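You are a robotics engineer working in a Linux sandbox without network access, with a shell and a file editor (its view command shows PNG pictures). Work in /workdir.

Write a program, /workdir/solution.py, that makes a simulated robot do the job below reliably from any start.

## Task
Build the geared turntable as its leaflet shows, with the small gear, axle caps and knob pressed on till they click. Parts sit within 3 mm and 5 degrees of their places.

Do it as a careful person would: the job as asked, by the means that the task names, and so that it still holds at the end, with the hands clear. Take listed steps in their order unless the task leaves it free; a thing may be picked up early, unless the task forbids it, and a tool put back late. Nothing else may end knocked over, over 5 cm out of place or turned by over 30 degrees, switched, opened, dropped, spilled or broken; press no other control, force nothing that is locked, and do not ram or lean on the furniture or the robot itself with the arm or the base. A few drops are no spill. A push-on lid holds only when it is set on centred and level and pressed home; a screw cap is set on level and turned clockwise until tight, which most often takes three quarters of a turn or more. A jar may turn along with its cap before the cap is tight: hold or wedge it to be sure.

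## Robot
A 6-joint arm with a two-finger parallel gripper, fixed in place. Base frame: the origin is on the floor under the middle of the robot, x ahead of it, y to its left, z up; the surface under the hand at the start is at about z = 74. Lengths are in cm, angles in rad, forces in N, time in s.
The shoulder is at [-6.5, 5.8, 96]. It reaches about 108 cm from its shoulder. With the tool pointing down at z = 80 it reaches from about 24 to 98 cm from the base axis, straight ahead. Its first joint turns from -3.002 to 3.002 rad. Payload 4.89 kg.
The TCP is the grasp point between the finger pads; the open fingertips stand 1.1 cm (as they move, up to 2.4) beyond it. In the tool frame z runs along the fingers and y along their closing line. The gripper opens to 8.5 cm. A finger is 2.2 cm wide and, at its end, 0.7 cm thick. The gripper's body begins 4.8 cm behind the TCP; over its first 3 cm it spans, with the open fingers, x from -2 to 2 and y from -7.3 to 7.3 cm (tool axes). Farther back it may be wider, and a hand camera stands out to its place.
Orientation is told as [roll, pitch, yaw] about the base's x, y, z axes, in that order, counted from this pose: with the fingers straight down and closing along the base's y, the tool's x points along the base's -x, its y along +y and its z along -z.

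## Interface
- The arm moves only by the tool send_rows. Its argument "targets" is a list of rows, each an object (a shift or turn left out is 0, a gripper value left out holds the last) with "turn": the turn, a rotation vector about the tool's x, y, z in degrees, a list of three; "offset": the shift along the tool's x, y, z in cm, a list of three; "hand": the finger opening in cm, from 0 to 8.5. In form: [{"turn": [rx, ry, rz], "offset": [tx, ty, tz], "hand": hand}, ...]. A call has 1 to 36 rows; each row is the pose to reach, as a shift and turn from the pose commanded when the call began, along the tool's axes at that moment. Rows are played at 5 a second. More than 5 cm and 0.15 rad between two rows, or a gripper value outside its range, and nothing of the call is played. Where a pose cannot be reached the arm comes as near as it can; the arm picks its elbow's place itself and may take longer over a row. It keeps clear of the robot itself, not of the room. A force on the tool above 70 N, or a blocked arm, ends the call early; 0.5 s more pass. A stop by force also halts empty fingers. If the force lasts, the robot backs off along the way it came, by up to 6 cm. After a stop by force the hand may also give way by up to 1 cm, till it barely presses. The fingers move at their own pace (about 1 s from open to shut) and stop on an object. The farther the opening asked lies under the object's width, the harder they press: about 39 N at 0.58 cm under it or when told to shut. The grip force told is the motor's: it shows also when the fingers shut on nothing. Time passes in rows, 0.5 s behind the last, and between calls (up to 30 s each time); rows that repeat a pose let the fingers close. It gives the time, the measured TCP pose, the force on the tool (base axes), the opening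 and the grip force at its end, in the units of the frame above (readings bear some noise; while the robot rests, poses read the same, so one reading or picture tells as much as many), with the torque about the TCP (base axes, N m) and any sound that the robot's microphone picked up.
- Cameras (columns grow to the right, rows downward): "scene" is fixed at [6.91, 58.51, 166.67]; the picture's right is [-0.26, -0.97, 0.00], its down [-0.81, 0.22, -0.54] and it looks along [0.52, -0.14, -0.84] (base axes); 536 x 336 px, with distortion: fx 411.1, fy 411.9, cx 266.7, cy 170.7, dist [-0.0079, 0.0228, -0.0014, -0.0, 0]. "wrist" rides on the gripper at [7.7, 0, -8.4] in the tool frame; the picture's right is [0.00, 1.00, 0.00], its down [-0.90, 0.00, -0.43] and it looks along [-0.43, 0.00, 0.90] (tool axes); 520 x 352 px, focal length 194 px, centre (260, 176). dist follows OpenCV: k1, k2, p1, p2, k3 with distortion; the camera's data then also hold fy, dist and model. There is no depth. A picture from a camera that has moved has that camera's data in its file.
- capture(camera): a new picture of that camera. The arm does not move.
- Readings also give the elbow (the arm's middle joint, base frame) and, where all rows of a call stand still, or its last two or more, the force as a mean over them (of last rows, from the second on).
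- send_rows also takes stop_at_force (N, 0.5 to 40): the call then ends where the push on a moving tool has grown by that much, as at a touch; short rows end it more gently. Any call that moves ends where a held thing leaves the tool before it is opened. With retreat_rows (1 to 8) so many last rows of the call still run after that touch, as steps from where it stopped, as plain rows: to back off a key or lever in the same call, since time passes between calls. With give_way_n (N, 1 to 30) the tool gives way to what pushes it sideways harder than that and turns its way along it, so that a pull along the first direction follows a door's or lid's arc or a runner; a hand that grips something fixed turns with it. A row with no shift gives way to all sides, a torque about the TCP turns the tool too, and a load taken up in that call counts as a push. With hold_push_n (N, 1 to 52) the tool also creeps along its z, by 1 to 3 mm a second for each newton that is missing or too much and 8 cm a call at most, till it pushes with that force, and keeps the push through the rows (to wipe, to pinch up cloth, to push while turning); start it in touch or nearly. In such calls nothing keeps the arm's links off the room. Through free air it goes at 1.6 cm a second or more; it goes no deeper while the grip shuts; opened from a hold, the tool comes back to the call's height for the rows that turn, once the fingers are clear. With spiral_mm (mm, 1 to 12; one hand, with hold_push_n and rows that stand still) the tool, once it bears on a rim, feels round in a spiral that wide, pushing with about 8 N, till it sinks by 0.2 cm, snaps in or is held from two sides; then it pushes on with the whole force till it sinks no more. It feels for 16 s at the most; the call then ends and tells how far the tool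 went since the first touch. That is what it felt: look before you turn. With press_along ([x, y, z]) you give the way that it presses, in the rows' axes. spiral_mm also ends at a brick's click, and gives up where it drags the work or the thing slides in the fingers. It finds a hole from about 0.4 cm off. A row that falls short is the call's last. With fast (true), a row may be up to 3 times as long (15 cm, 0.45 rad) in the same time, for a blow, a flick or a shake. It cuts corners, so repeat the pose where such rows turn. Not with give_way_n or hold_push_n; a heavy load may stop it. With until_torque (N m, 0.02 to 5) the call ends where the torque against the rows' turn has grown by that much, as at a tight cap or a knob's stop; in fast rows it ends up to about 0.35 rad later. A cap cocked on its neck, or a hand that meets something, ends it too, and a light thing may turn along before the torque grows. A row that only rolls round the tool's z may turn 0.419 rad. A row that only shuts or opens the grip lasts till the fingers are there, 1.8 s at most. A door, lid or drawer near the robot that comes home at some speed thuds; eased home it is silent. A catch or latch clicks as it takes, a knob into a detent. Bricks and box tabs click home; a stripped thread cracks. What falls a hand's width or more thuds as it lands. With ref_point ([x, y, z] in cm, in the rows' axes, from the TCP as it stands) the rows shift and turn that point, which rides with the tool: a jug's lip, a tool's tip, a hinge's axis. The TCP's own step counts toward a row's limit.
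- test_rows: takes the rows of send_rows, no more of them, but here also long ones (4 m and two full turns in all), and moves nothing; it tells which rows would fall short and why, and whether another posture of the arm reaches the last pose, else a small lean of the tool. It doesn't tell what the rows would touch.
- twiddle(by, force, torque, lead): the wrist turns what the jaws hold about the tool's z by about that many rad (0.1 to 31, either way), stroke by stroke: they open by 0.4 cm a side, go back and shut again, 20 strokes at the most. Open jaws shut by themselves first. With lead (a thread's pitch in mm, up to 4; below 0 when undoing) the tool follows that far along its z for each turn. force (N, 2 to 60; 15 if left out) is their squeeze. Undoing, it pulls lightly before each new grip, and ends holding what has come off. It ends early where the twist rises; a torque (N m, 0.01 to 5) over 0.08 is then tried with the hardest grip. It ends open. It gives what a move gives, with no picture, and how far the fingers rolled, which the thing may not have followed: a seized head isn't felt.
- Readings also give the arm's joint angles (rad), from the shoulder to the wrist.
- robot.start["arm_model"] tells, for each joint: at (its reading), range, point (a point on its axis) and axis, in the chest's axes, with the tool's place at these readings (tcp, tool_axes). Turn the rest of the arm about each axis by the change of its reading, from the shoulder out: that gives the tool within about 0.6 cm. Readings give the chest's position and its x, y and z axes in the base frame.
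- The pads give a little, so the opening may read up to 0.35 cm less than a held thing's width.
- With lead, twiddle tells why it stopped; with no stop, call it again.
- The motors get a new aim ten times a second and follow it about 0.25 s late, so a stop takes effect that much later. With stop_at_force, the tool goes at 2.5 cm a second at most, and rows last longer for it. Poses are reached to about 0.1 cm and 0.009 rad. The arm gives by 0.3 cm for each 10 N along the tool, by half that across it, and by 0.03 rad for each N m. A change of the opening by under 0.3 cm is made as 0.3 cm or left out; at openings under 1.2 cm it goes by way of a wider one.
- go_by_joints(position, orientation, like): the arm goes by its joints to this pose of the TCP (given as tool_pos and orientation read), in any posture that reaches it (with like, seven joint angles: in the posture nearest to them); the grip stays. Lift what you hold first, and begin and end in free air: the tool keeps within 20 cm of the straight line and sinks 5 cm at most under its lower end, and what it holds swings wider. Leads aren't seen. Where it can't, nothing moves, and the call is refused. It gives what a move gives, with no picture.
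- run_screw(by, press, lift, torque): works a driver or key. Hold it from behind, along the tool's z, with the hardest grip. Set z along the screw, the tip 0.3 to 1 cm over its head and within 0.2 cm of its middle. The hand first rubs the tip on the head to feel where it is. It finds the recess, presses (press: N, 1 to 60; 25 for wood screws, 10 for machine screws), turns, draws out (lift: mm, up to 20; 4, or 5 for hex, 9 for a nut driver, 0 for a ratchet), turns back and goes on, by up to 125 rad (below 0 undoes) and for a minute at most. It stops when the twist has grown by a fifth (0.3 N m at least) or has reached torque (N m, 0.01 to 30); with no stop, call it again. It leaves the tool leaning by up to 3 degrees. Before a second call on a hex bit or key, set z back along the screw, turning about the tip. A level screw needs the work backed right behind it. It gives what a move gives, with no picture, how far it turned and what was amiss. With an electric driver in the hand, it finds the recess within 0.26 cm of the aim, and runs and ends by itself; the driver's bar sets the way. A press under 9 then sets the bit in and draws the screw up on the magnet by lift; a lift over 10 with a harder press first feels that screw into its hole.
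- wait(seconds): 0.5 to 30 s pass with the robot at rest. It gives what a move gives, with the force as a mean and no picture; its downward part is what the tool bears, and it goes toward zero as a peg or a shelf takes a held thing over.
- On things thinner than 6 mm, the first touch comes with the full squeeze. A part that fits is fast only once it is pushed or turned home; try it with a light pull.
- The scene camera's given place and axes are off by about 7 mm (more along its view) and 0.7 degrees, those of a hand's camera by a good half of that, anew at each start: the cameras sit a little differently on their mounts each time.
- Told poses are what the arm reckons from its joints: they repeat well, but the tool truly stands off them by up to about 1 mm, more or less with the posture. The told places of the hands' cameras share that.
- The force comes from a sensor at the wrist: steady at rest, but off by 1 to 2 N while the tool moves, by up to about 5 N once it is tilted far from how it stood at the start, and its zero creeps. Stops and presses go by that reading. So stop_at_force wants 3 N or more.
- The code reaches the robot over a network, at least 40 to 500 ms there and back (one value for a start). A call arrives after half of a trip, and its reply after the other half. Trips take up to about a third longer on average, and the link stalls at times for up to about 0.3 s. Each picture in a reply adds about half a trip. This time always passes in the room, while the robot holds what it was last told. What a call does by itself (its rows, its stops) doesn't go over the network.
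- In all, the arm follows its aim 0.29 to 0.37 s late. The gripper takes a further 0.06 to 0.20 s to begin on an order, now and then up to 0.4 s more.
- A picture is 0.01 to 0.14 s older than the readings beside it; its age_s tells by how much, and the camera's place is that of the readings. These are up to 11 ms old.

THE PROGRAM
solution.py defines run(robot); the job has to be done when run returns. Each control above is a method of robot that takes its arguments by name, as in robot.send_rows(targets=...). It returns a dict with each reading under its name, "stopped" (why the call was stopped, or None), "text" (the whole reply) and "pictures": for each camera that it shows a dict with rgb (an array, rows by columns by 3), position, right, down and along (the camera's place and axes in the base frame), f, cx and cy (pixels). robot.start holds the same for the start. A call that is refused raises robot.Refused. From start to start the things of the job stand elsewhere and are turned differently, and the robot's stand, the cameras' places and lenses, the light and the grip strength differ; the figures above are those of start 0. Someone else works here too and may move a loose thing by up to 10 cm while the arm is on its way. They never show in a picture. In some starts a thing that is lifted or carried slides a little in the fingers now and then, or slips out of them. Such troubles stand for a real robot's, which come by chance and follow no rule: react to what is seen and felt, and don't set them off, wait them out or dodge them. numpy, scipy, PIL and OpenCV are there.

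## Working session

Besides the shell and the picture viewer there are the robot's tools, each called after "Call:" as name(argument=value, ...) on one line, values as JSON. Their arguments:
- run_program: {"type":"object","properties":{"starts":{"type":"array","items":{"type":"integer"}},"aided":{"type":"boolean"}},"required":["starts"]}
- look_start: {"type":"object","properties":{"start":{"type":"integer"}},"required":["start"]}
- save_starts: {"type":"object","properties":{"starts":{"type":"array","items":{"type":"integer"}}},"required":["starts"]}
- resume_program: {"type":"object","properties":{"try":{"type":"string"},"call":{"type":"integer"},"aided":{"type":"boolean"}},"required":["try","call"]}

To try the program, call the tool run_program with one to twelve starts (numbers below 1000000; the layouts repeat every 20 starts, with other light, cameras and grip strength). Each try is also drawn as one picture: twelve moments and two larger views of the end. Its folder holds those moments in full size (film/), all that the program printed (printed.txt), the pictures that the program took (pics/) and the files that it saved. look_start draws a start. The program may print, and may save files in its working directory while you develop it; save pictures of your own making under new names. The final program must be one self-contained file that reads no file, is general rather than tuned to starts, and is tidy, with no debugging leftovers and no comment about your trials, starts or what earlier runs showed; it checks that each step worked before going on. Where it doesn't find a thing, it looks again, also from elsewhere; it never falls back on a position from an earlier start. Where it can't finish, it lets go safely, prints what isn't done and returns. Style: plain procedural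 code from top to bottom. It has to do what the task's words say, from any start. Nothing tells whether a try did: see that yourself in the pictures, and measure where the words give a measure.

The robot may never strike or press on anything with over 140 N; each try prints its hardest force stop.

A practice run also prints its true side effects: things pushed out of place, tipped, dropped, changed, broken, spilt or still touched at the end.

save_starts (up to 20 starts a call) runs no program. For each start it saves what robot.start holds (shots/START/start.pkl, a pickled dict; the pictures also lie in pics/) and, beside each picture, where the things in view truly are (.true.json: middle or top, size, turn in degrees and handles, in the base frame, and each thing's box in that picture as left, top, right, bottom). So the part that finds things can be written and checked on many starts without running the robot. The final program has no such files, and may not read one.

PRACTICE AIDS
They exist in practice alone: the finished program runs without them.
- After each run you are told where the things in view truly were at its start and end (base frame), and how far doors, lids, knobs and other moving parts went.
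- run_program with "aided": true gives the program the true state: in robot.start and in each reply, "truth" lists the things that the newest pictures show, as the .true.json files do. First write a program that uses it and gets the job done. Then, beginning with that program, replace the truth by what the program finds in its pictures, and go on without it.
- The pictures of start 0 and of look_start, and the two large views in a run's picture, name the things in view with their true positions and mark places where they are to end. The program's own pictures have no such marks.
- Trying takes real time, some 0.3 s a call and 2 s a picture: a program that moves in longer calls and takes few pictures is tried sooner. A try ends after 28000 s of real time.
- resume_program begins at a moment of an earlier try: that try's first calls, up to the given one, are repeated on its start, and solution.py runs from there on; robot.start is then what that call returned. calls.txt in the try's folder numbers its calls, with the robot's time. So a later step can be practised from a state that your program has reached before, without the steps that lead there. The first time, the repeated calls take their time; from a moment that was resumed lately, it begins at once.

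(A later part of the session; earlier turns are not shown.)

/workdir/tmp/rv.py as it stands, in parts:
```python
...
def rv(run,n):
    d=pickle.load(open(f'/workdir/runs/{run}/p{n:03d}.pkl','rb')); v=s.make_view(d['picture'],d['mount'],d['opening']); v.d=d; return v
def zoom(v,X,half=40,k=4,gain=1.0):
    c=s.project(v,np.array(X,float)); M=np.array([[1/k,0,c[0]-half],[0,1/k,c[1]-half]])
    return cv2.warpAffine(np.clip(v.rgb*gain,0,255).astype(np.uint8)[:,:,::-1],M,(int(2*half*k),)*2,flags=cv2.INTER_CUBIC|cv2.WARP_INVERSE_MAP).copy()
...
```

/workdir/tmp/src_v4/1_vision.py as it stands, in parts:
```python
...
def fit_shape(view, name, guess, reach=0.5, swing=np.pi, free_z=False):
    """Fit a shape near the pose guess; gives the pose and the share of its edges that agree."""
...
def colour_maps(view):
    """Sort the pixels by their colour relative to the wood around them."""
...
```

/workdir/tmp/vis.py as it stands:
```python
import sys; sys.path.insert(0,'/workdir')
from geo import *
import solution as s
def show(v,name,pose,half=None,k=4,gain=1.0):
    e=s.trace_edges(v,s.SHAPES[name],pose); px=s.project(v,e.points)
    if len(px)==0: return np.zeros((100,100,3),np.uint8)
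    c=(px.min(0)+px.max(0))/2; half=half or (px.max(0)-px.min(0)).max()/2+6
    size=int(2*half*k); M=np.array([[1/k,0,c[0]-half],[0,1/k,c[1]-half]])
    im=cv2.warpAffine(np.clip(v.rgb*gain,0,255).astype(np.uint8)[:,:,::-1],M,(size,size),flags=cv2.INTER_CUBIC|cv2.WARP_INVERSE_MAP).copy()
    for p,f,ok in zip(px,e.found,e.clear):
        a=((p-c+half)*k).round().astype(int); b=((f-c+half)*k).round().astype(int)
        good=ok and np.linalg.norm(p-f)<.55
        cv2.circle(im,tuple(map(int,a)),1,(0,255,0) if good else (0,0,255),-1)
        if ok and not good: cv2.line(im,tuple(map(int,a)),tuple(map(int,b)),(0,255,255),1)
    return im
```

```bash
cd /workdir && sed -n 331,860p src/3_steps.py
```

```text
    dbg('PUT DOWN', kind, xy, yaw, lean)  #DBG
    rise()
    carry_to([*xy, CRUISE + sag], yaw, max(lean, 0.0))
    if lean < 0:
        carry_to([*xy, CRUISE + sag], yaw, lean)
    carry_to([*xy, TABLE + sag + 2.0], yaw, lean, stride=1.0, stop_at_force=6)
    if not arm.reply['stopped']:
        shift_by([0, 0, -sag - 2.5], stride=0.2, stop_at_force=4)
    if not sag:
        room.loose.append(SimpleNamespace(kind=kind, pose=np.array([*xy, TABLE, held_pose()[3]]), quality=1.0))
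    else:
        arm.lost_at = np.array([*xy, TABLE])
    let_go()


def carry_to(point, yaw, lean=0.0, **options):
    """Bring the held part to a point."""
    move(np.array(point) - tool_axes(yaw, lean) @ arm.held.offset, yaw, lean, **options)


# ---------------------------------------------------------------------------------------------
# Standing up a part that has fallen.
# ---------------------------------------------------------------------------------------------
LEAN_RANGE = (-1.15, 0.5)


def stray_blobs(view, kind):
    """Patches of a part's colour that nothing known accounts for, and the view without the known things."""
    by_colour = BODIES[kind][0] != 'not wood'
    known = [(thing.kind, thing.pose) for thing in room.loose
             if thing.quality > (GOOD_FIT if thing.kind == kind else FAIR_FIT)] + mounted_parts()
    bodies = [body_points(*part, 0.15) for part in known if part[0] == kind or not by_colour]
    view = without(view, bodies + ([] if by_colour else [base_points(room.base, 0.3)]))
    blobs = find_blobs(view, kind)
    return [blob for blob in blobs if off_ground(blob.place) < 25 and apart(blob.place, SWIVEL) < 99], view


def search_deck(view, kind):
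    """The pose of a dark part that stands flat on the dark deck, found by its edges; or None."""
    view = without(view, [body_points(*part, 0.1) for part in mounted_parts()])
    guesses = [on_base((x, y)) for x in np.arange(-6.5, 14, 2.9) for y in np.arange(-6.5, 7, 2.6)]
    fits = [fit_shape(view, kind, guess, reach=1.6) for guess in guesses]
    pins = [on_base(spot) for spot in (*AXLES, MIDDLE, KNOB_SHAFT, BAY)]
    fits = [(pose, quality) for pose, quality in fits if min(apart(pose, pin) for pin in pins) > 1.2
            and all(apart(pose, place) > SIZE[other][0] + 0.8 for other, place in mounted_parts())
            and in_sight(view, body_points(kind, pose)).mean() > 0.6]
    pose, quality = max(fits, key=lambda fit: fit[1], default=(None, 0.0))
    dbg('DECK SEARCH', kind, pose, quality)  #DBG
    return pose if quality > 0.5 else None


def inspect(kind, place):
    """Look at a stray from three sides; gives its middle, its axes and the views, or None if it is none."""
    sightings = []
    for turn in (0.0, -1.5, 1.5):
        blobs, view = stray_blobs(look_over(place, 12.2 + 0.8 * max(SIZE[kind]), 6.0, turn, -2.5), kind)
        blobs = [blob for blob in blobs if apart(blob.place, place) < 5 + SIZE[kind][0]]
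        if blobs:
            sightings.append((view, min(blobs, key=lambda blob: apart(blob.place, place))))
            place = sightings[0][1].place
        elif not sightings:
            return None
    if len(sightings) < 2:
        return None
    middle, axes, error = fit_stray(kind, sightings)
    dbg('STRAY', kind, middle, axes[:, 2], error, len(sightings))  #DBG
    log_truth(kind, middle)  #DBG
    lowest = middle[2] + (hull_points(kind) @ axes[2]).min()
    if error > (1.2 if BODIES[kind][0] == 'not wood' else 1.7) or not TABLE - 0.7 < lowest < DECK + 8:
        return None
    if np.hypot(*axes[:2, 2]) * SIZE[kind][0] < 0.45 and abs(axes[2, 2]) > 0.8:
        way = np.sign(axes[2, 2])
        axes = Rotation.from_euler('z', np.arctan2(axes[1, 0], axes[0, 0])).as_matrix() * [1, way, way]
    return middle, axes, [view for view, _ in sightings]


def plan_righting(kind, middle, axes):
    """How to grip a stray across its axis, and the lean at which to set it down.

    One that is upside down is first laid on its side.
    """
    width, top, others = GRIPS[kind][0], axes[:, 2], obstacles()
    floor = max(TABLE, middle[2] + (hull_points(kind) @ axes[2]).min())
    plans = []
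    for yaw in azimuth(middle) - 0.2 + np.arange(-2.9, 2.91, 0.05):
        across = np.append(heading(yaw + np.pi / 2), 0.0) @ axes
        askew = np.sort(np.abs(across[:2]))[0] + abs(across[2]) if kind == 'battery' else abs(across[2])
        tilt = (np.arctan2(-top[:2] @ heading(yaw), top[2]) + 0.6) % (2 * np.pi) - 0.6
        turn = tilt if tilt < 2.4 else tilt - (1.5 if kind in ('sun', 'planet') else np.pi / 2)
        for lean in (0.0, 0.25, LEAN_RANGE[1]):
            tips = np.array([*middle[:2], max(middle[2] - 0.6, floor + 0.15 + 1.1 * np.sin(lean))])
            tips[:2] += RING_WALL * heading(yaw + np.pi / 2) * (kind == 'ring')
            if lean:
                shallow = tips[2] + 0.6 - (2 * middle[2] - floor)
                tips[:2] += np.clip(shallow / np.tan(lean), 0.0, 0.5) * heading(yaw)
            pos = tips - tip_length(width) * tool_axes(yaw, lean)[:, 2]
            if askew < 0.4 and within_reach(pos + [0, 0, 10], yaw, lean):
                release = np.clip(lean - turn, *LEAN_RANGE)
                cost = (4 * askew + 2 * abs(lean - turn - release) + 0.3 * lean + 0.05 * abs(yaw - azimuth(middle))
                        + 5 * max(0, 0.6 - clearance(pos, yaw, lean, width + SPARE, others)))
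                plans.append((cost, pos, yaw, lean, release))
    plan = best_plan(plans)
    if not plan:
        raise Setback('it has fallen out of reach')
    return plan


def right(kind, middle, axes):
    """Grip a stray, turn it toward upright and set it on the table; gives where its top then points.

    One that is hemmed in is only drawn toward the open.
    """
    width, half_height = GRIPS[kind][0], (hull_points(kind) @ axes[2]).max()
    pos, yaw, lean, release = plan_righting(kind, middle, axes)
    gap = clearance(pos, yaw, lean, width + SPARE, obstacles())
    dbg('RIGHT', kind, pos, yaw, lean, release, gap)  #DBG
    arm.lost_at = middle
    if gap > -0.1:
        travel([*pos[:2], max(CRUISE + 2.5, pos[2] + half_height + 3.5)], yaw, hand=width + SPARE)
        move(arm.pos, yaw, lean)
        move(pos + (half_height + 2.0) * UP, yaw, lean, stride=1.0, stop_at_force=6)
        if not arm.reply['stopped']:
            shift_by(pos - arm.pos, stride=0.3, stop_at_force=4)
    if gap <= -0.1 or arm.pos[2] > pos[2] + half_height:
        drag_out(kind, middle, half_height)
        return axes[:, 2]
    if arm.reply['stopped']:
        shift_by(0.2 * UP)
    set_hand(0)
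    dbg(' gripped stray', arm.pos - pos, arm.opening)  #DBG
    gripped = 0.5 * width < arm.opening < width + 0.5
    offset, top = arm.rot.T @ (middle - arm.pos), arm.rot.T @ axes[:, 2]
    if gripped:
        shift_by(0.8 * UP, stride=0.2, stop_at_force=8)
    if not gripped or arm.reply['stopped']:
        let_go()
        raise Setback('it cannot be lifted' if gripped else 'the grip missed')
    arm.held = SimpleNamespace(kind=kind, width=arm.opening, sag=np.hypot(SIZE[kind][0], SIZE[kind][1] / 2),
                               turn=0.0, offset=offset)
    put_down(release)
    top = arm.rot @ top
    move(arm.pos, arm.yaw, 0.0)
    return top


def stand_up(kind, place):
    """Turn a stray until it stands upright on the table; gives it, or None if there is none.

    Where its two ends look alike, one is taken for the top until its face shows otherwise.
    """
    top = UP
    for _ in range(8):
        found = inspect(kind, place)
        if found is None:
            return None
        middle, axes, views = found
        room.loose = [thing for thing in room.loose if apart(thing.pose, middle) > 1.0 + 0.5 * max(SIZE[kind])]
        flat = abs(axes[2, 2]) > 0.8 and middle[2] < TABLE + SIZE[kind][1] / 2 + 0.7
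        pose, quality = fit_shape(views[0], kind, [*middle[:2], TABLE, 0.0])
        if kind in ('sun', 'rocket'):
            top = axes[:, 2]
        elif kind == 'battery':
            top = 0.1 * top + axes[:, 2] * battery_top(views, middle, axes[:, 2])
        elif flat or kind in ('ring', 'platter'):
            top = -UP if upturned(views[0], kind, pose) else UP
        if axes[:, 2] @ top < 0:
            axes = axes * [1, -1, -1]
        dbg(' flat', flat, pose, quality, axes[:, 2])  #DBG
        if flat and axes[2, 2] > 0 and quality > FAINT_FIT:
            return SimpleNamespace(kind=kind, pose=pose, quality=quality, inspected=True)
        top = right(kind, middle, axes)
        place = arm.lost_at
    raise Setback('it will not stand upright')


def retrieve(kind, views, near, within):
    """Stand up a stray that some views show, trying the nearest patches first; None if there is none."""
    places = [blob.place for view in views for blob in stray_blobs(view, kind)[0]]
    places = [place for place in places if apart(place, near) < within]
    for _ in range(5):
        if not places:
            break
        place = min(places, key=lambda place: apart(place, near))
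        places = [other for other in places if apart(other, place) > 3.0]
        thing = stand_up(kind, place)
        if thing:
            return thing
    return None


def find_lost(kind, near):
    """Look for a part that got away, around where that happened and on the base.

    Gives None if it isn't there, or if it stands upright and so has joined the listed parts.
    """
    views, known = [look_over(near, 22.0, 0.0)], list(room.loose)
    scan(views[0])
    from_base = apart(near, on_base(DECK_MIDDLE))
    arrived = any(new.kind == kind and new.quality > CLEAR_FITS[kind] and not among(new, known) for new in room.loose)
    for turn in (0.0, 1.7) if from_base < (18 if arrived else 30) else ():
        views.append(look_over(on_base(DECK_MIDDLE), 17.0 + 0.5 * SIZE[kind][1], 0.0, turn))
        sight_base(views[-1])
        pose = search_deck(views[-1], kind) if kind in ('knob', 'bearing') else None
        if pose is not None:
            right(kind, pose[:3] + UP * SIZE[kind][1] / 2, np.eye(3))
            if arm.lost_at[2] > DECK:
                raise Setback('it was hemmed in')
            return stand_up(kind, arm.lost_at)
    if arrived:
        return retrieve(kind, views[1:], on_base(DECK_MIDDLE), 14)
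    return retrieve(kind, views, near, 25)


def locate(kind):
    """An upright part of a kind on the table: the one that got away, a listed one, or any that a search finds."""
    thing = None if arm.lost_at is None else find_lost(kind, arm.lost_at)
    arm.lost_at = None
    thing = thing or seek(kind)
    for radius in (50, 68, 42):
        if not thing:
            views = survey(radius)
            thing = seek(kind) or retrieve(kind, views, room.base, 70)
        if not thing and radius == 50:
            thing = find_lost(kind, on_base(DECK_MIDDLE)) or seek(kind)
    arm.lost_at = None
    if not thing:
        room.mistaken = []
        raise Setback('none is to be found')
    return thing


def fetch(kind):
    """Take a part with the tool upright; one that needs a leaning tool is first stood nearer."""
    take(locate(kind))
    if arm.lean > 0.07:
        put_down(arm.lean)
        take(locate(kind))
    if arm.lean > 0.07:
        raise Setback('it cannot be taken from above')


# ---------------------------------------------------------------------------------------------
# Mounting a part.
# ---------------------------------------------------------------------------------------------
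# Heights of a part's foot over the deck: where it first meets its place, and where it is home.
MEET = {'knob': 1.4, 'battery': 0.0, 'sun': 1.4, 'bearing': 1.95, 'planet': 1.3, 'cap': 1.95,
        'ring': 1.25, 'platter': 3.0, 'rocket': 5.0}
SEAT = {'knob': 0.1, 'battery': -1.6, 'sun': 0.1, 'bearing': 0.1, 'planet': 0.1, 'cap': 1.3,
        'ring': 0.0, 'platter': 2.4, 'rocket': 3.5}
PRESS_FITS = ('knob', 'sun', 'bearing', 'cap')


def sight_base(view):
    """Measure anew where the base is, by its deck or else by the disc that covers the deck.

    Tells whether it was near its old place; if not, it is searched for in the whole view.
    """
    cover = top_cover()
    bodies = [body_points(*part, 0.1) for part in mounted_parts() if part[0] not in ('ring', 'platter')]
    view = without(view, bodies if cover != 'platter' else [])
    if cover:
        pose, quality = fit_shape(view, cover, on_base(MIDDLE, SEAT[cover]), reach=1.0)
    else:
        pose, quality = fit_shape(view, 'base', room.base, reach=0.7, swing=0.03, free_z=True)
    dbg(' base', pose - room.base, quality)  #DBG
    near = quality > (0.42 if cover else GOOD_FIT)
    if not near:
        pose, quality = find_base(view, 'covered base' if cover else 'base')
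        dbg(' base found', pose, quality)  #DBG
    if near or quality > GOOD_FIT:
        room.base = np.array([*pose[:2], DECK, pose[3]])
    return near


def check_grip(view):
    """Make sure that the held part has not slid between the fingers."""
    expected = held_pose()
    pose, quality = fit_shape(view, arm.held.kind, expected, reach=0.4, swing=0.1)
    dbg(' in hand', arm.rot.T @ (pose - expected)[:3], (pose - expected)[3], quality)  #DBG
    if quality < FAINT_FIT or apart(pose, expected) > 0.13:
        raise Setback('it slid between the fingers')
    arm.held.turn += pose[3] - expected[3]


def mounting_yaw(spot, direction=None, period=None):
    """A yaw that keeps the hand clear; it also turns the held part to a direction, if one is given."""
    kind = arm.held.kind
    place = on_base(spot, SEAT[kind])
    yaws = azimuth(place) + np.arange(-2.0, 2.01, 0.125)
    if period:
        yaws += wrap(direction - arm.held.turn - yaws, period)
    others = obstacles()
    others = others[np.linalg.norm(others[:, :2] - place[:2], axis=1) > 0.1]

    def cost(yaw):
        pos = place[:3] - tool_axes(yaw) @ arm.held.offset
        gap = clearance(pos, yaw, 0.0, arm.opening + 1.0, others)
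        return 3 * max(0, 1.0 - gap) + 0.15 * abs(yaw - azimuth(place))

    return min(yaws, key=cost)


def hover(spot, yaw):
    """Hold the part near its place and measure the base; gives the view."""
    kind = arm.held.kind
    first = (6.5, 7.0) if kind == 'platter' else (4.0, 0.0)
    for beyond, height in (first, first, (9.0, 16.0), first):
        carry_to([*(on_base(spot)[:2] + beyond * heading(yaw)), CRUISE + height], yaw)
        view = look()
        check_grip(view)
        view = without(view, [] if kind == 'ring' else [held_outline()])
        if sight_base(view) and (beyond, height) == first:
            return view
    raise Setback('the base is not to be seen')


def tooth_direction(view, kind, spot):
    pose, quality = fit_shape(view, kind, on_base(spot, SEAT[kind]), reach=0.2)
    dbg(' teeth', kind, pose - on_base(spot), quality)  #DBG
    return pose[3], quality


def required_turn(view, spot):
    """The direction in which the held part has to point, and after which turn that repeats."""
    if arm.held.kind == 'battery':
        return room.base[3], np.pi / 2
    if arm.held.kind == 'planet':
        sun, _ = tooth_direction(view, 'sun', MIDDLE)
        outward = room.base[3] + np.arctan2(spot[1], spot[0])
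        return outward + np.pi + (SUN_TEETH * (outward - sun) - np.pi) / PLANET_TEETH, 2 * np.pi / PLANET_TEETH
    if arm.held.kind == 'ring':
        total = 0
        for axle, angle in zip(AXLES, AXLE_ANGLES):
            planet, quality = tooth_direction(view, 'planet', axle)
            outward = room.base[3] + angle
            total += quality ** 2 * np.exp(1j * (RING_TEETH * outward - PLANET_TEETH * (outward - planet) + np.pi))
            dbg('  ring wants', np.degrees(wrap(RING_TEETH * outward - PLANET_TEETH * (outward - planet) + np.pi) / 48))  #DBG
        return np.angle(total) / RING_TEETH, 2 * np.pi / RING_TEETH
    return None, None


def height_over_seat():
    return held_pose()[2] - DECK - SEAT[arm.held.kind]


def lower():
    """Lower the held part until it bears."""
    shift_by([0, 0, -height_over_seat() - 0.25], stride=0.15, stop_at_force=4)
    dbg(' LOWERED', height_over_seat(), arm.reply.get('heard'))  #DBG


def feel_round():
    send([{}] * 3, hold_push_n=10, spiral_mm=3)
    dbg(' SPIRAL', height_over_seat(), arm.reply['stopped'], arm.reply.get('heard'))  #DBG


def twist(teeth):
    """Turn the held gear to and fro about its own axis under a light push, so that it meshes."""
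    swing = np.degrees(np.pi / teeth)
    rows = [{'turn': [0, 0, share * swing]} for share in (0.3, 0.6, 0.9, 0.6, 0.3, 0, -0.3, -0.6, -0.9, -0.6, -0.3, 0, 0)]
    send(rows, hold_push_n=4, ref_point=arm.held.offset.tolist())
    dbg(' TWIST', height_over_seat(), arm.reply['stopped'], arm.reply.get('heard'))  #DBG


def insert(place, yaw):
    """Set the held part into its place, as far as a light push takes it."""
    kind, arm.clicked = arm.held.kind, False
    carry_to([*place[:2], DECK + max(MEET[kind] + 0.6, 2.8)], yaw, stride=1.5)
    dbg(' aligned', held_pose() - place)  #DBG
    lower()
    if kind in PRESS_FITS:
        if height_over_seat() > 0.15:
            feel_round()
            if not arm.reply['stopped']:
                raise Setback('it does not find its pin')
        return
    for _ in range(2):
        if height_over_seat() > 0.2:
            feel_round()
        if height_over_seat() > 0.2 and kind in ('planet', 'ring'):
            twist(PLANET_TEETH if kind == 'planet' else RING_TEETH)
    if height_over_seat() > 0.2:
        raise Setback('it does not go in')


def press_home(kind, foot):
    """Press a part that sits on its pin home with the fingertips, in rising steps of force."""
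    top = DECK + SEAT[kind] + SIZE[kind][1]
    opening = 1.2 if kind == 'bearing' else 0.0
    move([*foot[:2], foot[2] + SIZE[kind][1] + 0.9 + tip_length(opening)], stride=1.0)
    set_hand(opening)
    shift_by([0, 0, top + tip_length(opening) - 0.4 - arm.pos[2]], stride=0.2, stop_at_force=4)
    dbg(' ON TOP', arm.pos[2] - tip_length(opening) - top, arm.reply['stopped'])  #DBG
    home = False
    for force in (15, 24, 33, 42, 52):
        if home or arm.pos[2] - tip_length(opening) < top - 0.3:
            break
        send([{}] * 8, hold_push_n=force, give_way_n=2)
        over = arm.pos[2] - tip_length(opening) - top
        dbg(' PRESS', force, over, arm.reply.get('heard'))  #DBG
        home = -0.3 < over < 0.15 and (arm.clicked or kind == 'bearing' or force == 52)
    rise()
    if not home:
        arm.lost_at = foot[:3]
        raise Setback('it does not go home')


def look_at_place(kind, spot, turn):
    """A slanting view of a place on the base, which is measured anew."""
    yaw = arm.yaw + turn * np.sign(azimuth(room.base) - arm.yaw)
    height = max(arm.pos[2], CRUISE + 2.5, DECK + SEAT[kind] + SIZE[kind][1] + 4.0)
    travel([*(on_base(spot)[:2] + 4.0 * heading(yaw)), height], yaw)
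    view = look()
    if kind not in ('ring', 'platter'):
        sight_base(view)
    return view


def pose_on_pin(kind, spot):
    """The pose of a part that sits somewhere on its pin, or None."""
    view = look_at_place(kind, spot, 0.0)
    places = [on_base(spot, height) for height in np.linspace(SEAT[kind], MEET[kind], 5)]
    pose, quality = max((fit_shape(view, kind, place, reach=0.15) for place in places), key=lambda fit: fit[1])
    dbg(' ON PIN?', pose - places[0], quality)  #DBG
    if quality < GOOD_FIT or apart(pose, places[0]) > 0.3 or upturned(view, kind, pose):
        return None
    return on_base(spot, MEET[kind])


def check_mounted(kind, spot):
    """Make sure that a part sits in its place, looking from another side if need be."""
    large = kind in ('ring', 'platter')
    for turn in (0.0, 1.3, 1.3):
        view = look_at_place(kind, spot, turn)
        place = on_base(spot, SEAT[kind])
        pose, quality = fit_shape(view, kind, place, reach=0.6)
        dbg(' CHECK', kind, pose - place, quality)  #DBG
        log_truth(kind, place)  #DBG
        if quality > (FAINT_FIT if large else 0.48) and apart(pose, place) < (0.8 if large else 0.35):
            room.mounted.append((kind, spot))
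            return
    arm.lost_at = place[:3]
    raise Setback('it is not seen in its place')


def set_in(kind, spot):
    """Fetch a part, set it into its place and let go; gives its pose."""
    fetch(kind)
    view = hover(spot, mounting_yaw(spot))
    place = on_base(spot, SEAT[kind])
    yaw = mounting_yaw(spot, *required_turn(view, spot))
    if abs(yaw - arm.yaw) > 0.3:
        carry_to([*place[:2], CRUISE], yaw)
    insert(place, yaw)
    pose, arm.held = held_pose(), None
    set_hand(arm.opening + 1.0)
    return pose


def mount(kind, spot):
    foot = None
    if kind in PRESS_FITS and arm.lost_at is not None and apart(arm.lost_at, on_base(spot)) < 3.0:
        foot = pose_on_pin(kind, spot)
    if foot is None:
        foot = set_in(kind, spot)
    if kind in PRESS_FITS:
        press_home(kind, foot)
    check_mounted(kind, spot)
    arm.lost_at = None


# ---------------------------------------------------------------------------------------------
# The job.
# ---------------------------------------------------------------------------------------------
STEPS = ([('knob', KNOB_SHAFT), ('battery', BAY), ('sun', MIDDLE)]
         + [(kind, axle) for kind in ('bearing', 'planet', 'cap') for axle in AXLES]
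         + [('ring', MIDDLE), ('platter', MIDDLE), ('rocket', MIDDLE)])


def free_hand():
    """Stand whatever is held on the table, rise and look what has changed."""
    for _ in range(3):
        try:
            if arm.held:
                put_down(arm.lean)
            move([*arm.pos[:2], max(arm.pos[2], CRUISE + 7.0)], stride=2.0)
            if room.base is not None and arm.lost_at is None:
                scan(look())
            return
        except (Setback, arm.robot.Refused) as reason:
            print(f'Freeing the hand: {reason}')


def attempt(what, tries, step, *arguments):
    """Try a step a few times; tells whether it worked."""
    for _ in range(tries):
        try:
            step(*arguments)
            return True
        except (Setback, arm.robot.Refused) as reason:
            print(f'{what}: {reason}')
            dbg('SETBACK', what, reason)  #DBG
            free_hand()
    return False


def get_bearings():
    search_base()
    arm.ground += list(base_points(room.base)[:4, :2])
    calibrate()
    survey(50)


def run(robot):
    arm.robot = robot
    note(robot.start)
    arm.ground = [arm.pos[:2]]
    if not attempt('base', 5, get_bearings):
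        print('Not done: the base was not found, nothing is built.')
        return
    for number, (kind, spot) in enumerate(STEPS):
        if not attempt(kind, 14, mount, kind, spot):
            print('Not done:', ', '.join(kind for kind, _ in STEPS[number:]))
            return
    shift_by([0, 0, 8.0])
    print('The turntable is built.')
```

```bash
cd /workdir && cat tmp/dbg.py tmp/exp6.py tmp/rv.py tmp/lg.sh; ls runs | tail -20; grep -n "STRAY\|SETBACK\|DECK SEARCH" runs/022_start33/log.txt | tail -40
```

```text
import pickle, sys
np.set_printoptions(precision=3, suppress=True, linewidth=220)
DBG = SimpleNamespace(n=0, verbose=False, calls=0, file=None)


def dbg(*a):
    if DBG.file is None:
        DBG.file = open('log.txt', 'w')
    print(*a, file=DBG.file, flush=True)


def log_reply(r):
    DBG.calls += 1
    if 'truth' in r:
        DBG.truth = r['truth']
    extra = {k: (v[:110] if isinstance(v, str) else v) for k, v in r.items() if v and k not in (
        't', 'tool_pos', 'orientation', 'force', 'wrist_torque', 'grip_width', 'grip_force', 'joint angles', 'elbow',
        "joints allow a turn about the tool's z of", 'chest position', 'chest axes', 'truth', 'pictures', 'text', 'arm_model')
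        and not k.startswith('stopped in')}
    dbg('   .', r['t'], r['tool_pos'], r['orientation'], 'F', r['force'], 'T', r['wrist_torque'], 'w', r['grip_width'], r['grip_force'], extra or '')


def log_picture(p):
    DBG.n += 1
    DBG.calls += 1
    pickle.dump(dict(picture=p, mount=arm.mount, opening=arm.opening, pos=arm.pos, rot=arm.rot, truth=getattr(DBG, 'truth', None), base=room.base, mounted=room.mounted, held=arm.held and dict(vars(arm.held))), open(f'p{DBG.n:03d}.pkl', 'wb'))
    dbg('   picture', DBG.n, 'call', DBG.calls - 1)


def log_candidate(kind, pose, quality):
    DBG.cands = getattr(DBG, 'cands', []) + [(kind, pose, quality)]


NAMES = {'planet gear': 'planet', 'axle cap': 'cap', 'small gear': 'sun', 'platter': 'platter', 'model rocket': 'rocket', 'speed knob': 'knob', 'axle bearing': 'bearing', 'battery': 'battery', 'ring gear': 'ring'}


def log_map():
    dbg('MAP', ' '.join(f'{t.kind[:4]}({t.pose[0]:.0f},{t.pose[1]:.0f})' for t in sorted(room.loose, key=lambda t: t.kind)))


def log_truth(kind, place):
    T = [t for t in getattr(DBG, 'truth', []) if NAMES.get(t['name']) == kind and np.linalg.norm(t['centre'][:2] - place[:2]) < 3]
    dbg(' TRUE', [((t['centre'][:2] - place[:2]).round(2), t['yaw'], t['tilt'], round(t['foot_top_z'][0] - place[2], 2), t['centre'][2]) for t in T])


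def log_fits(fits):
    DBG.fits = fits


import random
_hover = hover
EXP = SimpleNamespace(done=set(), rng=None, share=0.5, kinds=None)


def hover(spot, yaw):
    """Practice only: let the part fall on purpose, once per step."""
    key, kind = len(room.mounted), arm.held.kind
    if EXP.rng is None:
        EXP.rng = random.Random(int(1000 * abs(room.base[0])) + 3)
    rng = EXP.rng
    if key not in EXP.done:
        EXP.done.add(key)
        if rng.random() < EXP.share and (EXP.kinds is None or kind in EXP.kinds):
            goal = on_base(spot)[:2] + (6.5 if kind == 'platter' else 4.0) * heading(yaw)
            s = rng.choice([0.0, rng.random(), rng.random(), 1.0])
            xy = held_pose()[:2] * (1 - s) + goal * s
            lean = 0.0 if kind in ('ring', 'platter') else rng.choice([0.0, 0.1, -0.3, -0.6, -0.9]) * (0.3 if kind == 'rocket' else 1)
            if not within_reach(np.r_[xy, 88], azimuth(xy), lean): lean = 0.0
            carry_to([*xy, CRUISE + 0.5], azimuth(xy) if lean < -0.2 else arm.yaw, lean)
            dbg('OWN DROP', kind, xy, 's', s, 'lean', lean)
            note(arm.robot.send_rows(targets=[{'hand': min(8.5, arm.opening + 2.0)}] + [{}] * 3))
            held, arm.held = arm.held, None
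            move(arm.pos + [0, 0, 4.0], arm.yaw, 0.0)
            set_hand(0)
            arm.held = held
            send([{}])
    return _hover(spot, yaw)
from vis import *
np.set_printoptions(precision=3,suppress=True,linewidth=200)
def rv(run,n):
    d=pickle.load(open(f'/workdir/runs/{run}/p{n:03d}.pkl','rb')); v=s.make_view(d['picture'],d['mount'],d['opening']); v.d=d; return v
def zoom(v,X,half=40,k=4,gain=1.0):
    c=s.project(v,np.array(X,float)); M=np.array([[1/k,0,c[0]-half],[0,1/k,c[1]-half]])
    return cv2.warpAffine(np.clip(v.rgb*gain,0,255).astype(np.uint8)[:,:,::-1],M,(int(2*half*k),)*2,flags=cv2.INTER_CUBIC|cv2.WARP_INVERSE_MAP).copy()
def athand(v,z=2.6,**kw): return zoom(v,v.d['pos']+v.d['rot']@[0,0,z],**kw)
#!/bin/bash
# lg.sh run pattern : filtered log
grep -v '^   \.\|^   picture\|^CALVIEW\|^MAP' /workdir/runs/$1/log.txt | sed 's/\(\.[0-9][0-9][0-9]\)[0-9]*/\1/g; s/np.float64//g; s/array//g; s/; the commanded pose.*one//; s/stopped in row//' | cut -c1-${W:-150}
020_start15
020_start3
020_start7
020_start9
021_start20
021_start21
021_start22
021_start23
021_start24
021_start25
021_start26
021_start27
021_start28
021_start29
022_start30
022_start31
022_start32
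022_start33
022_start36
022_start37
3966:STRAY cap [76.542 11.027 74.5  ] [0. 0. 1.] 2.0790969042751954 3
3975:STRAY cap [76.68  10.843 74.776] [-0.99 -0.14  0.  ] 1.97560735815014 3
3993:STRAY cap [59.726 -5.716 76.167] [0.985 0.172 0.   ] 2.2312212307777455 3
4002:STRAY cap [61.331 -6.593 78.376] [0.95  0.312 0.   ] 2.1337618069708406 3
4011:STRAY cap [ 62.967 -12.765  74.5  ] [ 0.  0. -1.] 2.3504591565120787 2
4022:STRAY cap [61.39  -6.253 78.1  ] [ 0.  0. -1.] 2.777898904940983 3
4046:STRAY cap [63.083 -5.384 78.376] [-0.621 -0.784  0.   ] 2.265434757203813 3
4055:STRAY cap [ 63.236 -10.486  72.17 ] [-0.885 -0.465  0.   ] 2.1121964265907494 2
4064:STRAY cap [63.562 -7.967 78.376] [-0.854 -0.52   0.   ] 2.3750793912468957 2
4073:STRAY cap [61.755 -6.794 79.262] [ 0.196 -0.981  0.   ] 2.0890862727097357 3
4082:STRAY cap [74.985 11.064 74.776] [0.998 0.057 0.   ] 1.9137323669731294 3
4106:STRAY cap [57.783 -5.385 79.199] [-0.475  0.88   0.   ] 2.1914339653109915 3
4115:STRAY cap [ 60.624 -11.412  78.376] [-0.636  0.772  0.   ] 1.6410702204923135 2
4134:STRAY cap [61.373 -9.406 72.631] [0.939 0.343 0.   ] 2.0002621053245155 2
4143:STRAY cap [58.344 -7.727 74.776] [-0.631  0.776  0.   ] 2.338288296521063 2
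4152:STRAY cap [57.968 -5.428 78.376] [-0.518  0.855  0.   ] 2.209643695193803 3
4161:STRAY cap [74.678 10.306 76.091] [0. 0. 1.] 1.9619891933804976 3
4163:SETBACK cap none is to be found
4193:STRAY cap [76.734 11.047 74.776] [-0.889  0.458  0.   ] 2.321755224265187 3
4202:STRAY cap [ 62.836 -12.039  74.5  ] [ 0. -0. -1.] 2.161324743093154 2
4211:STRAY cap [ 60.607 -12.863  74.776] [-0.705  0.709  0.   ] 1.9749765325939905 2
4220:STRAY cap [61.24  -6.695 80.047] [ 0.962 -0.273  0.   ] 2.2530660302688608 3
4229:STRAY cap [58.948 -5.203 77.474] [ 0.537 -0.844  0.   ] 2.048063040260875 3
4238:STRAY cap [ 60.602 -13.537  73.746] [ 0.447 -0.895  0.   ] 1.7598915741649042 2
4256:STRAY cap [61.728 -9.816 74.776] [-0.709  0.705  0.   ] 2.1029150341469602 3
4265:STRAY cap [61.671 -6.894 79.026] [-0.104  0.995  0.   ] 2.129073586523583 3
4274:STRAY cap [ 60.703 -11.355  78.376] [-0.675  0.738  0.   ] 1.6078563549585074 2
4293:STRAY cap [61.348 -9.742 72.935] [0.955 0.298 0.   ] 1.426538795303412 2
4302:STRAY cap [63.139 -9.984 73.648] [-0.945 -0.327  0.   ] 1.8335245612704434 2
4311:STRAY cap [74.803 11.27  74.776] [ 0.789 -0.615  0.   ] 1.9432854457887274 3
4335:STRAY cap [ 63.482 -12.993  74.776] [ 0.467 -0.884  0.   ] 2.3279202718908194 2
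4344:STRAY cap [ 60.64  -11.395  78.376] [-0.757  0.653  0.   ] 1.5445997069103696 2
4363:STRAY cap [ 60.484 -12.428  76.267] [ 0.582 -0.813  0.   ] 1.999963307489636 2
4372:STRAY cap [60.078 -5.583 77.092] [ 0.883 -0.47   0.   ] 2.25408174698594 3
4381:STRAY cap [61.47  -6.407 78.376] [-0.993  0.115  0.   ] 2.7074651646709533 3
4390:STRAY cap [59.577 -5.608 76.35 ] [1.    0.025 0.   ] 2.3037325900173213 3
4414:STRAY cap [62.841 -6.017 79.157] [-0.826 -0.564  0.   ] 1.8151861933041418 2
4423:STRAY cap [57.642 -6.344 77.331] [-0.638  0.77   0.   ] 2.2825023755684217 3
4432:STRAY cap [74.854 11.184 74.776] [-0.726  0.688  0.   ] 1.9332961695225663 3
4436:SETBACK cap none is to be found
```

```bash
cd /workdir && grep -n "OWN DROP" runs/022_start33/log.txt | tail -2; awk '/OWN DROP cap/{c++} c>=1' runs/022_start33/log.txt | grep -v '^   \.' | grep -n "OWN DROP" | tail; L=$(grep -n "OWN DROP" runs/022_start33/log.txt | tail -1 | cut -d: -f1); sed -n "$L,+90p" runs/022_start33/log.txt | grep -v '^   \.' | cut -c1-150
```

```text
497:OWN DROP planet [69.474 -6.599] s 1.0 lean -0.9
594:OWN DROP cap [62.579 -5.151] s 0.7857491479137028 lean 0.1
1:OWN DROP cap [62.579 -5.151] s 0.7857491479137028 lean 0.1
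OWN DROP cap [62.579 -5.151] s 0.7857491479137028 lean 0.1
SETBACK cap it slipped out of the fingers
   picture 92 call 391
MAP bear(103,-12) bear(104,-9) bear(75,11) bear(104,-5) cap(81,32) cap(96,15) knob(76,11) knob(103,-11) knob(37,-8) plat(89,-26) ring(67,-40) rock(76,
   picture 93 call 393
 base [ 0.046  0.036  0.032 -0.   ] 0.9962825278810409
   picture 94 call 395
 base [-0.011 -0.014 -0.003  0.   ] 0.9966996699669967
   picture 95 call 397
   picture 96 call 399
   picture 97 call 402
STRAY cap [61.51  -6.664 78.376] [-0.805 -0.593  0.   ] 2.320023121910962 3
 TRUE [(array([1.49, 1.46]), 133.0, 0, np.float64(-0.78), 78.1)]
   picture 98 call 404
   picture 99 call 406
   picture 100 call 409
STRAY cap [61.11  -8.728 74.776] [1.    0.011 0.   ] 2.2039603690602245 3
 TRUE []
   picture 101 call 411
   picture 102 call 413
   picture 103 call 416
STRAY cap [65.098 -7.294 74.776] [ 0.995 -0.095  0.   ] 2.042230605301144 3
 TRUE [(array([-2.1 ,  2.09]), 133.0, 0, np.float64(2.82), 78.1)]
   picture 104 call 418
   picture 105 call 420
   picture 106 call 423
STRAY cap [58.281 -6.076 78.376] [-0.722 -0.692  0.   ] 2.4013755438050506 3
 TRUE []
   picture 107 call 425
   picture 108 call 427
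   picture 109 call 430
STRAY cap [ 60.739 -12.774  74.776] [-0.478  0.878  0.   ] 1.9861872671304148 2
 TRUE []
   picture 110 call 432
MAP bear(104,-4) bear(104,-9) bear(103,-12) bear(75,11) cap(96,15) cap(81,32) knob(76,11) knob(103,-11) knob(37,-8) plat(89,-26) ring(67,-40) rock(76,
SEEK cap [95.874 14.909 74.     0.   ] [95.955 14.823 74.     0.   ] True 1.0
TAKE cap [95.955 14.823 74.     0.   ] yaw 0.16331736291912932 lean 0.15 gap 2.0
   picture 111 call 435
 near [-0.011 -0.012  0.     0.   ] 1.0
   picture 112 call 439
 gripped [ 0.014  0.003 -0.002] 0.0 0.9444444444444444 w 1.6
 place cost 0.18112075108477282
PUT DOWN cap [90.  8.] 0.09495170634275632 0.154
   picture 113 call 447
MAP bear(104,-12) bear(104,-8) bear(104,-4) bear(75,11) cap(90,8) cap(81,32) knob(76,11) knob(103,-11) knob(37,-8) plat(89,-26) ring(67,-40) rock(76,1
SEEK cap [90.     8.    74.    -0.065] [90.041  8.006 74.    -0.065] True 0.9583333333333334
TAKE cap [90.041  8.006 74.    -0.065] yaw 0.09497848624981854 lean 0.0 gap 2.0
```

```bash
cd /workdir/tmp && cat vis.py | head -20; cat > t_capdeck.py <<'E'
from rv import *
ims=[]
for n in (93,94,95,96):
    v=rv('022_start33',n)
    X=[63.0,-5.2,78.3]
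    a=zoom(v,X,half=50,k=3)
    m=s.colour_maps(v)['crimson']
    w=type(v)(**{**vars(v),'rgb':np.dstack([m*255]*3)})
    ims.append(np.vstack([a,zoom(w,X,half=50,k=3)]))
    print(n,s.fit_shape(v,'cap',[63.0,-5.2,77.6,0],reach=1.6))
cv2.imwrite('o.png',np.hstack(ims))
E
python t_capdeck.py
```

```text
import sys; sys.path.insert(0,'/workdir')
from geo import *
import solution as s
def show(v,name,pose,half=None,k=4,gain=1.0):
    e=s.trace_edges(v,s.SHAPES[name],pose); px=s.project(v,e.points)
    if len(px)==0: return np.zeros((100,100,3),np.uint8)
    c=(px.min(0)+px.max(0))/2; half=half or (px.max(0)-px.min(0)).max()/2+6
    size=int(2*half*k); M=np.array([[1/k,0,c[0]-half],[0,1/k,c[1]-half]])
    im=cv2.warpAffine(np.clip(v.rgb*gain,0,255).astype(np.uint8)[:,:,::-1],M,(size,size),flags=cv2.INTER_CUBIC|cv2.WARP_INVERSE_MAP).copy()
    for p,f,ok in zip(px,e.found,e.clear):
        a=((p-c+half)*k).round().astype(int); b=((f-c+half)*k).round().astype(int)
        good=ok and np.linalg.norm(p-f)<.55
        cv2.circle(im,tuple(map(int,a)),1,(0,255,0) if good else (0,0,255),-1)
        if ok and not good: cv2.line(im,tuple(map(int,a)),tuple(map(int,b)),(0,255,255),1)
    return im
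93 (array([63.239, -5.2  , 77.6  ,  0.   ]), 0.6041666666666666)
94 (array([63.091, -5.074, 77.6  ,  0.   ]), 0.6666666666666666)
95 (array([63.019, -5.198, 77.6  ,  0.   ]), 0.9583333333333334)
96 (array([63.054, -5.283, 77.6  ,  0.   ]), 0.75)
```

View /workdir/tmp/o.png

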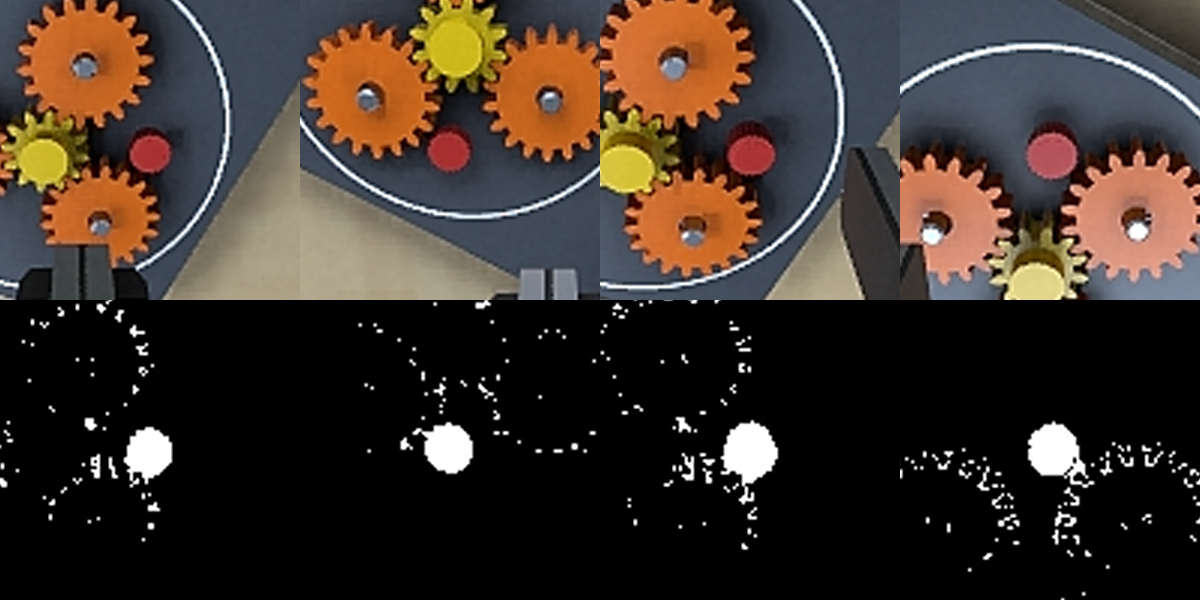

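```bash
cd /workdir && cat tmp/ed.py && cat tmp/t_stray.py | head -50
```

```text
V,M,S,H='/workdir/src/1_vision.py','/workdir/src/2_motion.py','/workdir/src/3_steps.py','/workdir/src/0_head.py'
def sub(p,a,b):
    t=open(p).read(); assert t.count(a)==1,(p,t.count(a),a); open(p,'w').write(t.replace(a,b))
def redo(p,name,new):
    """replace the top-level def 'name'"""
    import re
    t=open(p).read(); m=re.search(r'^def %s\(.*?(?=^\S|\Z)'%name,t[t.index('def %s('%name):].replace('def','def',1),re.S|re.M)
    a=t.index('def %s('%name); m=re.search(r'\n\n\n(?=\S)|\Z',t[a:]); b=a+m.start()
    open(p,'w').write(t[:a]+new.strip('\n')+('\n' if m.group()=='' else '')+t[b:] if new.strip() else t[:a]+t[a+m.end():])
from rv import *
from multiprocessing import Pool
cases=pickle.load(open('strays.pkl','rb'))
def one(c):
    r,ns,kind,S,T=c
    m,a,e=s.fit_stray(kind,S); tilt=np.degrees(np.arccos(np.clip(a[2,2],-1,1))); tt=T['tilt']
    fold=lambda t: t if kind in('sun','rocket') else min(t,180-t)
    bad=abs(fold(tilt)-fold(tt))>12 or np.linalg.norm(m-T['centre'])>.45
    f=sorted(s.DBG.fits,key=lambda f:f[0]); alt=[x for x in f if abs(fold(np.degrees(np.arccos(np.clip(x[2][2,2],-1,1))))-fold(tilt))>20]
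    return kind,bad,f'{r} {ns[0]} {kind} true {tt} z{T["centre"][2]} fit {tilt:.0f} d{(m-T["centre"]).round(2)} e{e:.2f} c{f[0][0]:.2f} next {alt[0][0] if alt else 9:.2f}',(alt[0][0] if alt else 9)-f[0][0]
import os; os.environ['OMP_NUM_THREADS']='1'
with Pool(os.cpu_count()) as p: R=p.map(one,cases)
import collections
print(collections.Counter((k,bool(b)) for k,b,_,_ in R))
for k,b,t,mg in R:
    if b or mg<.08: print('BAD' if b else 'thin',t)
```

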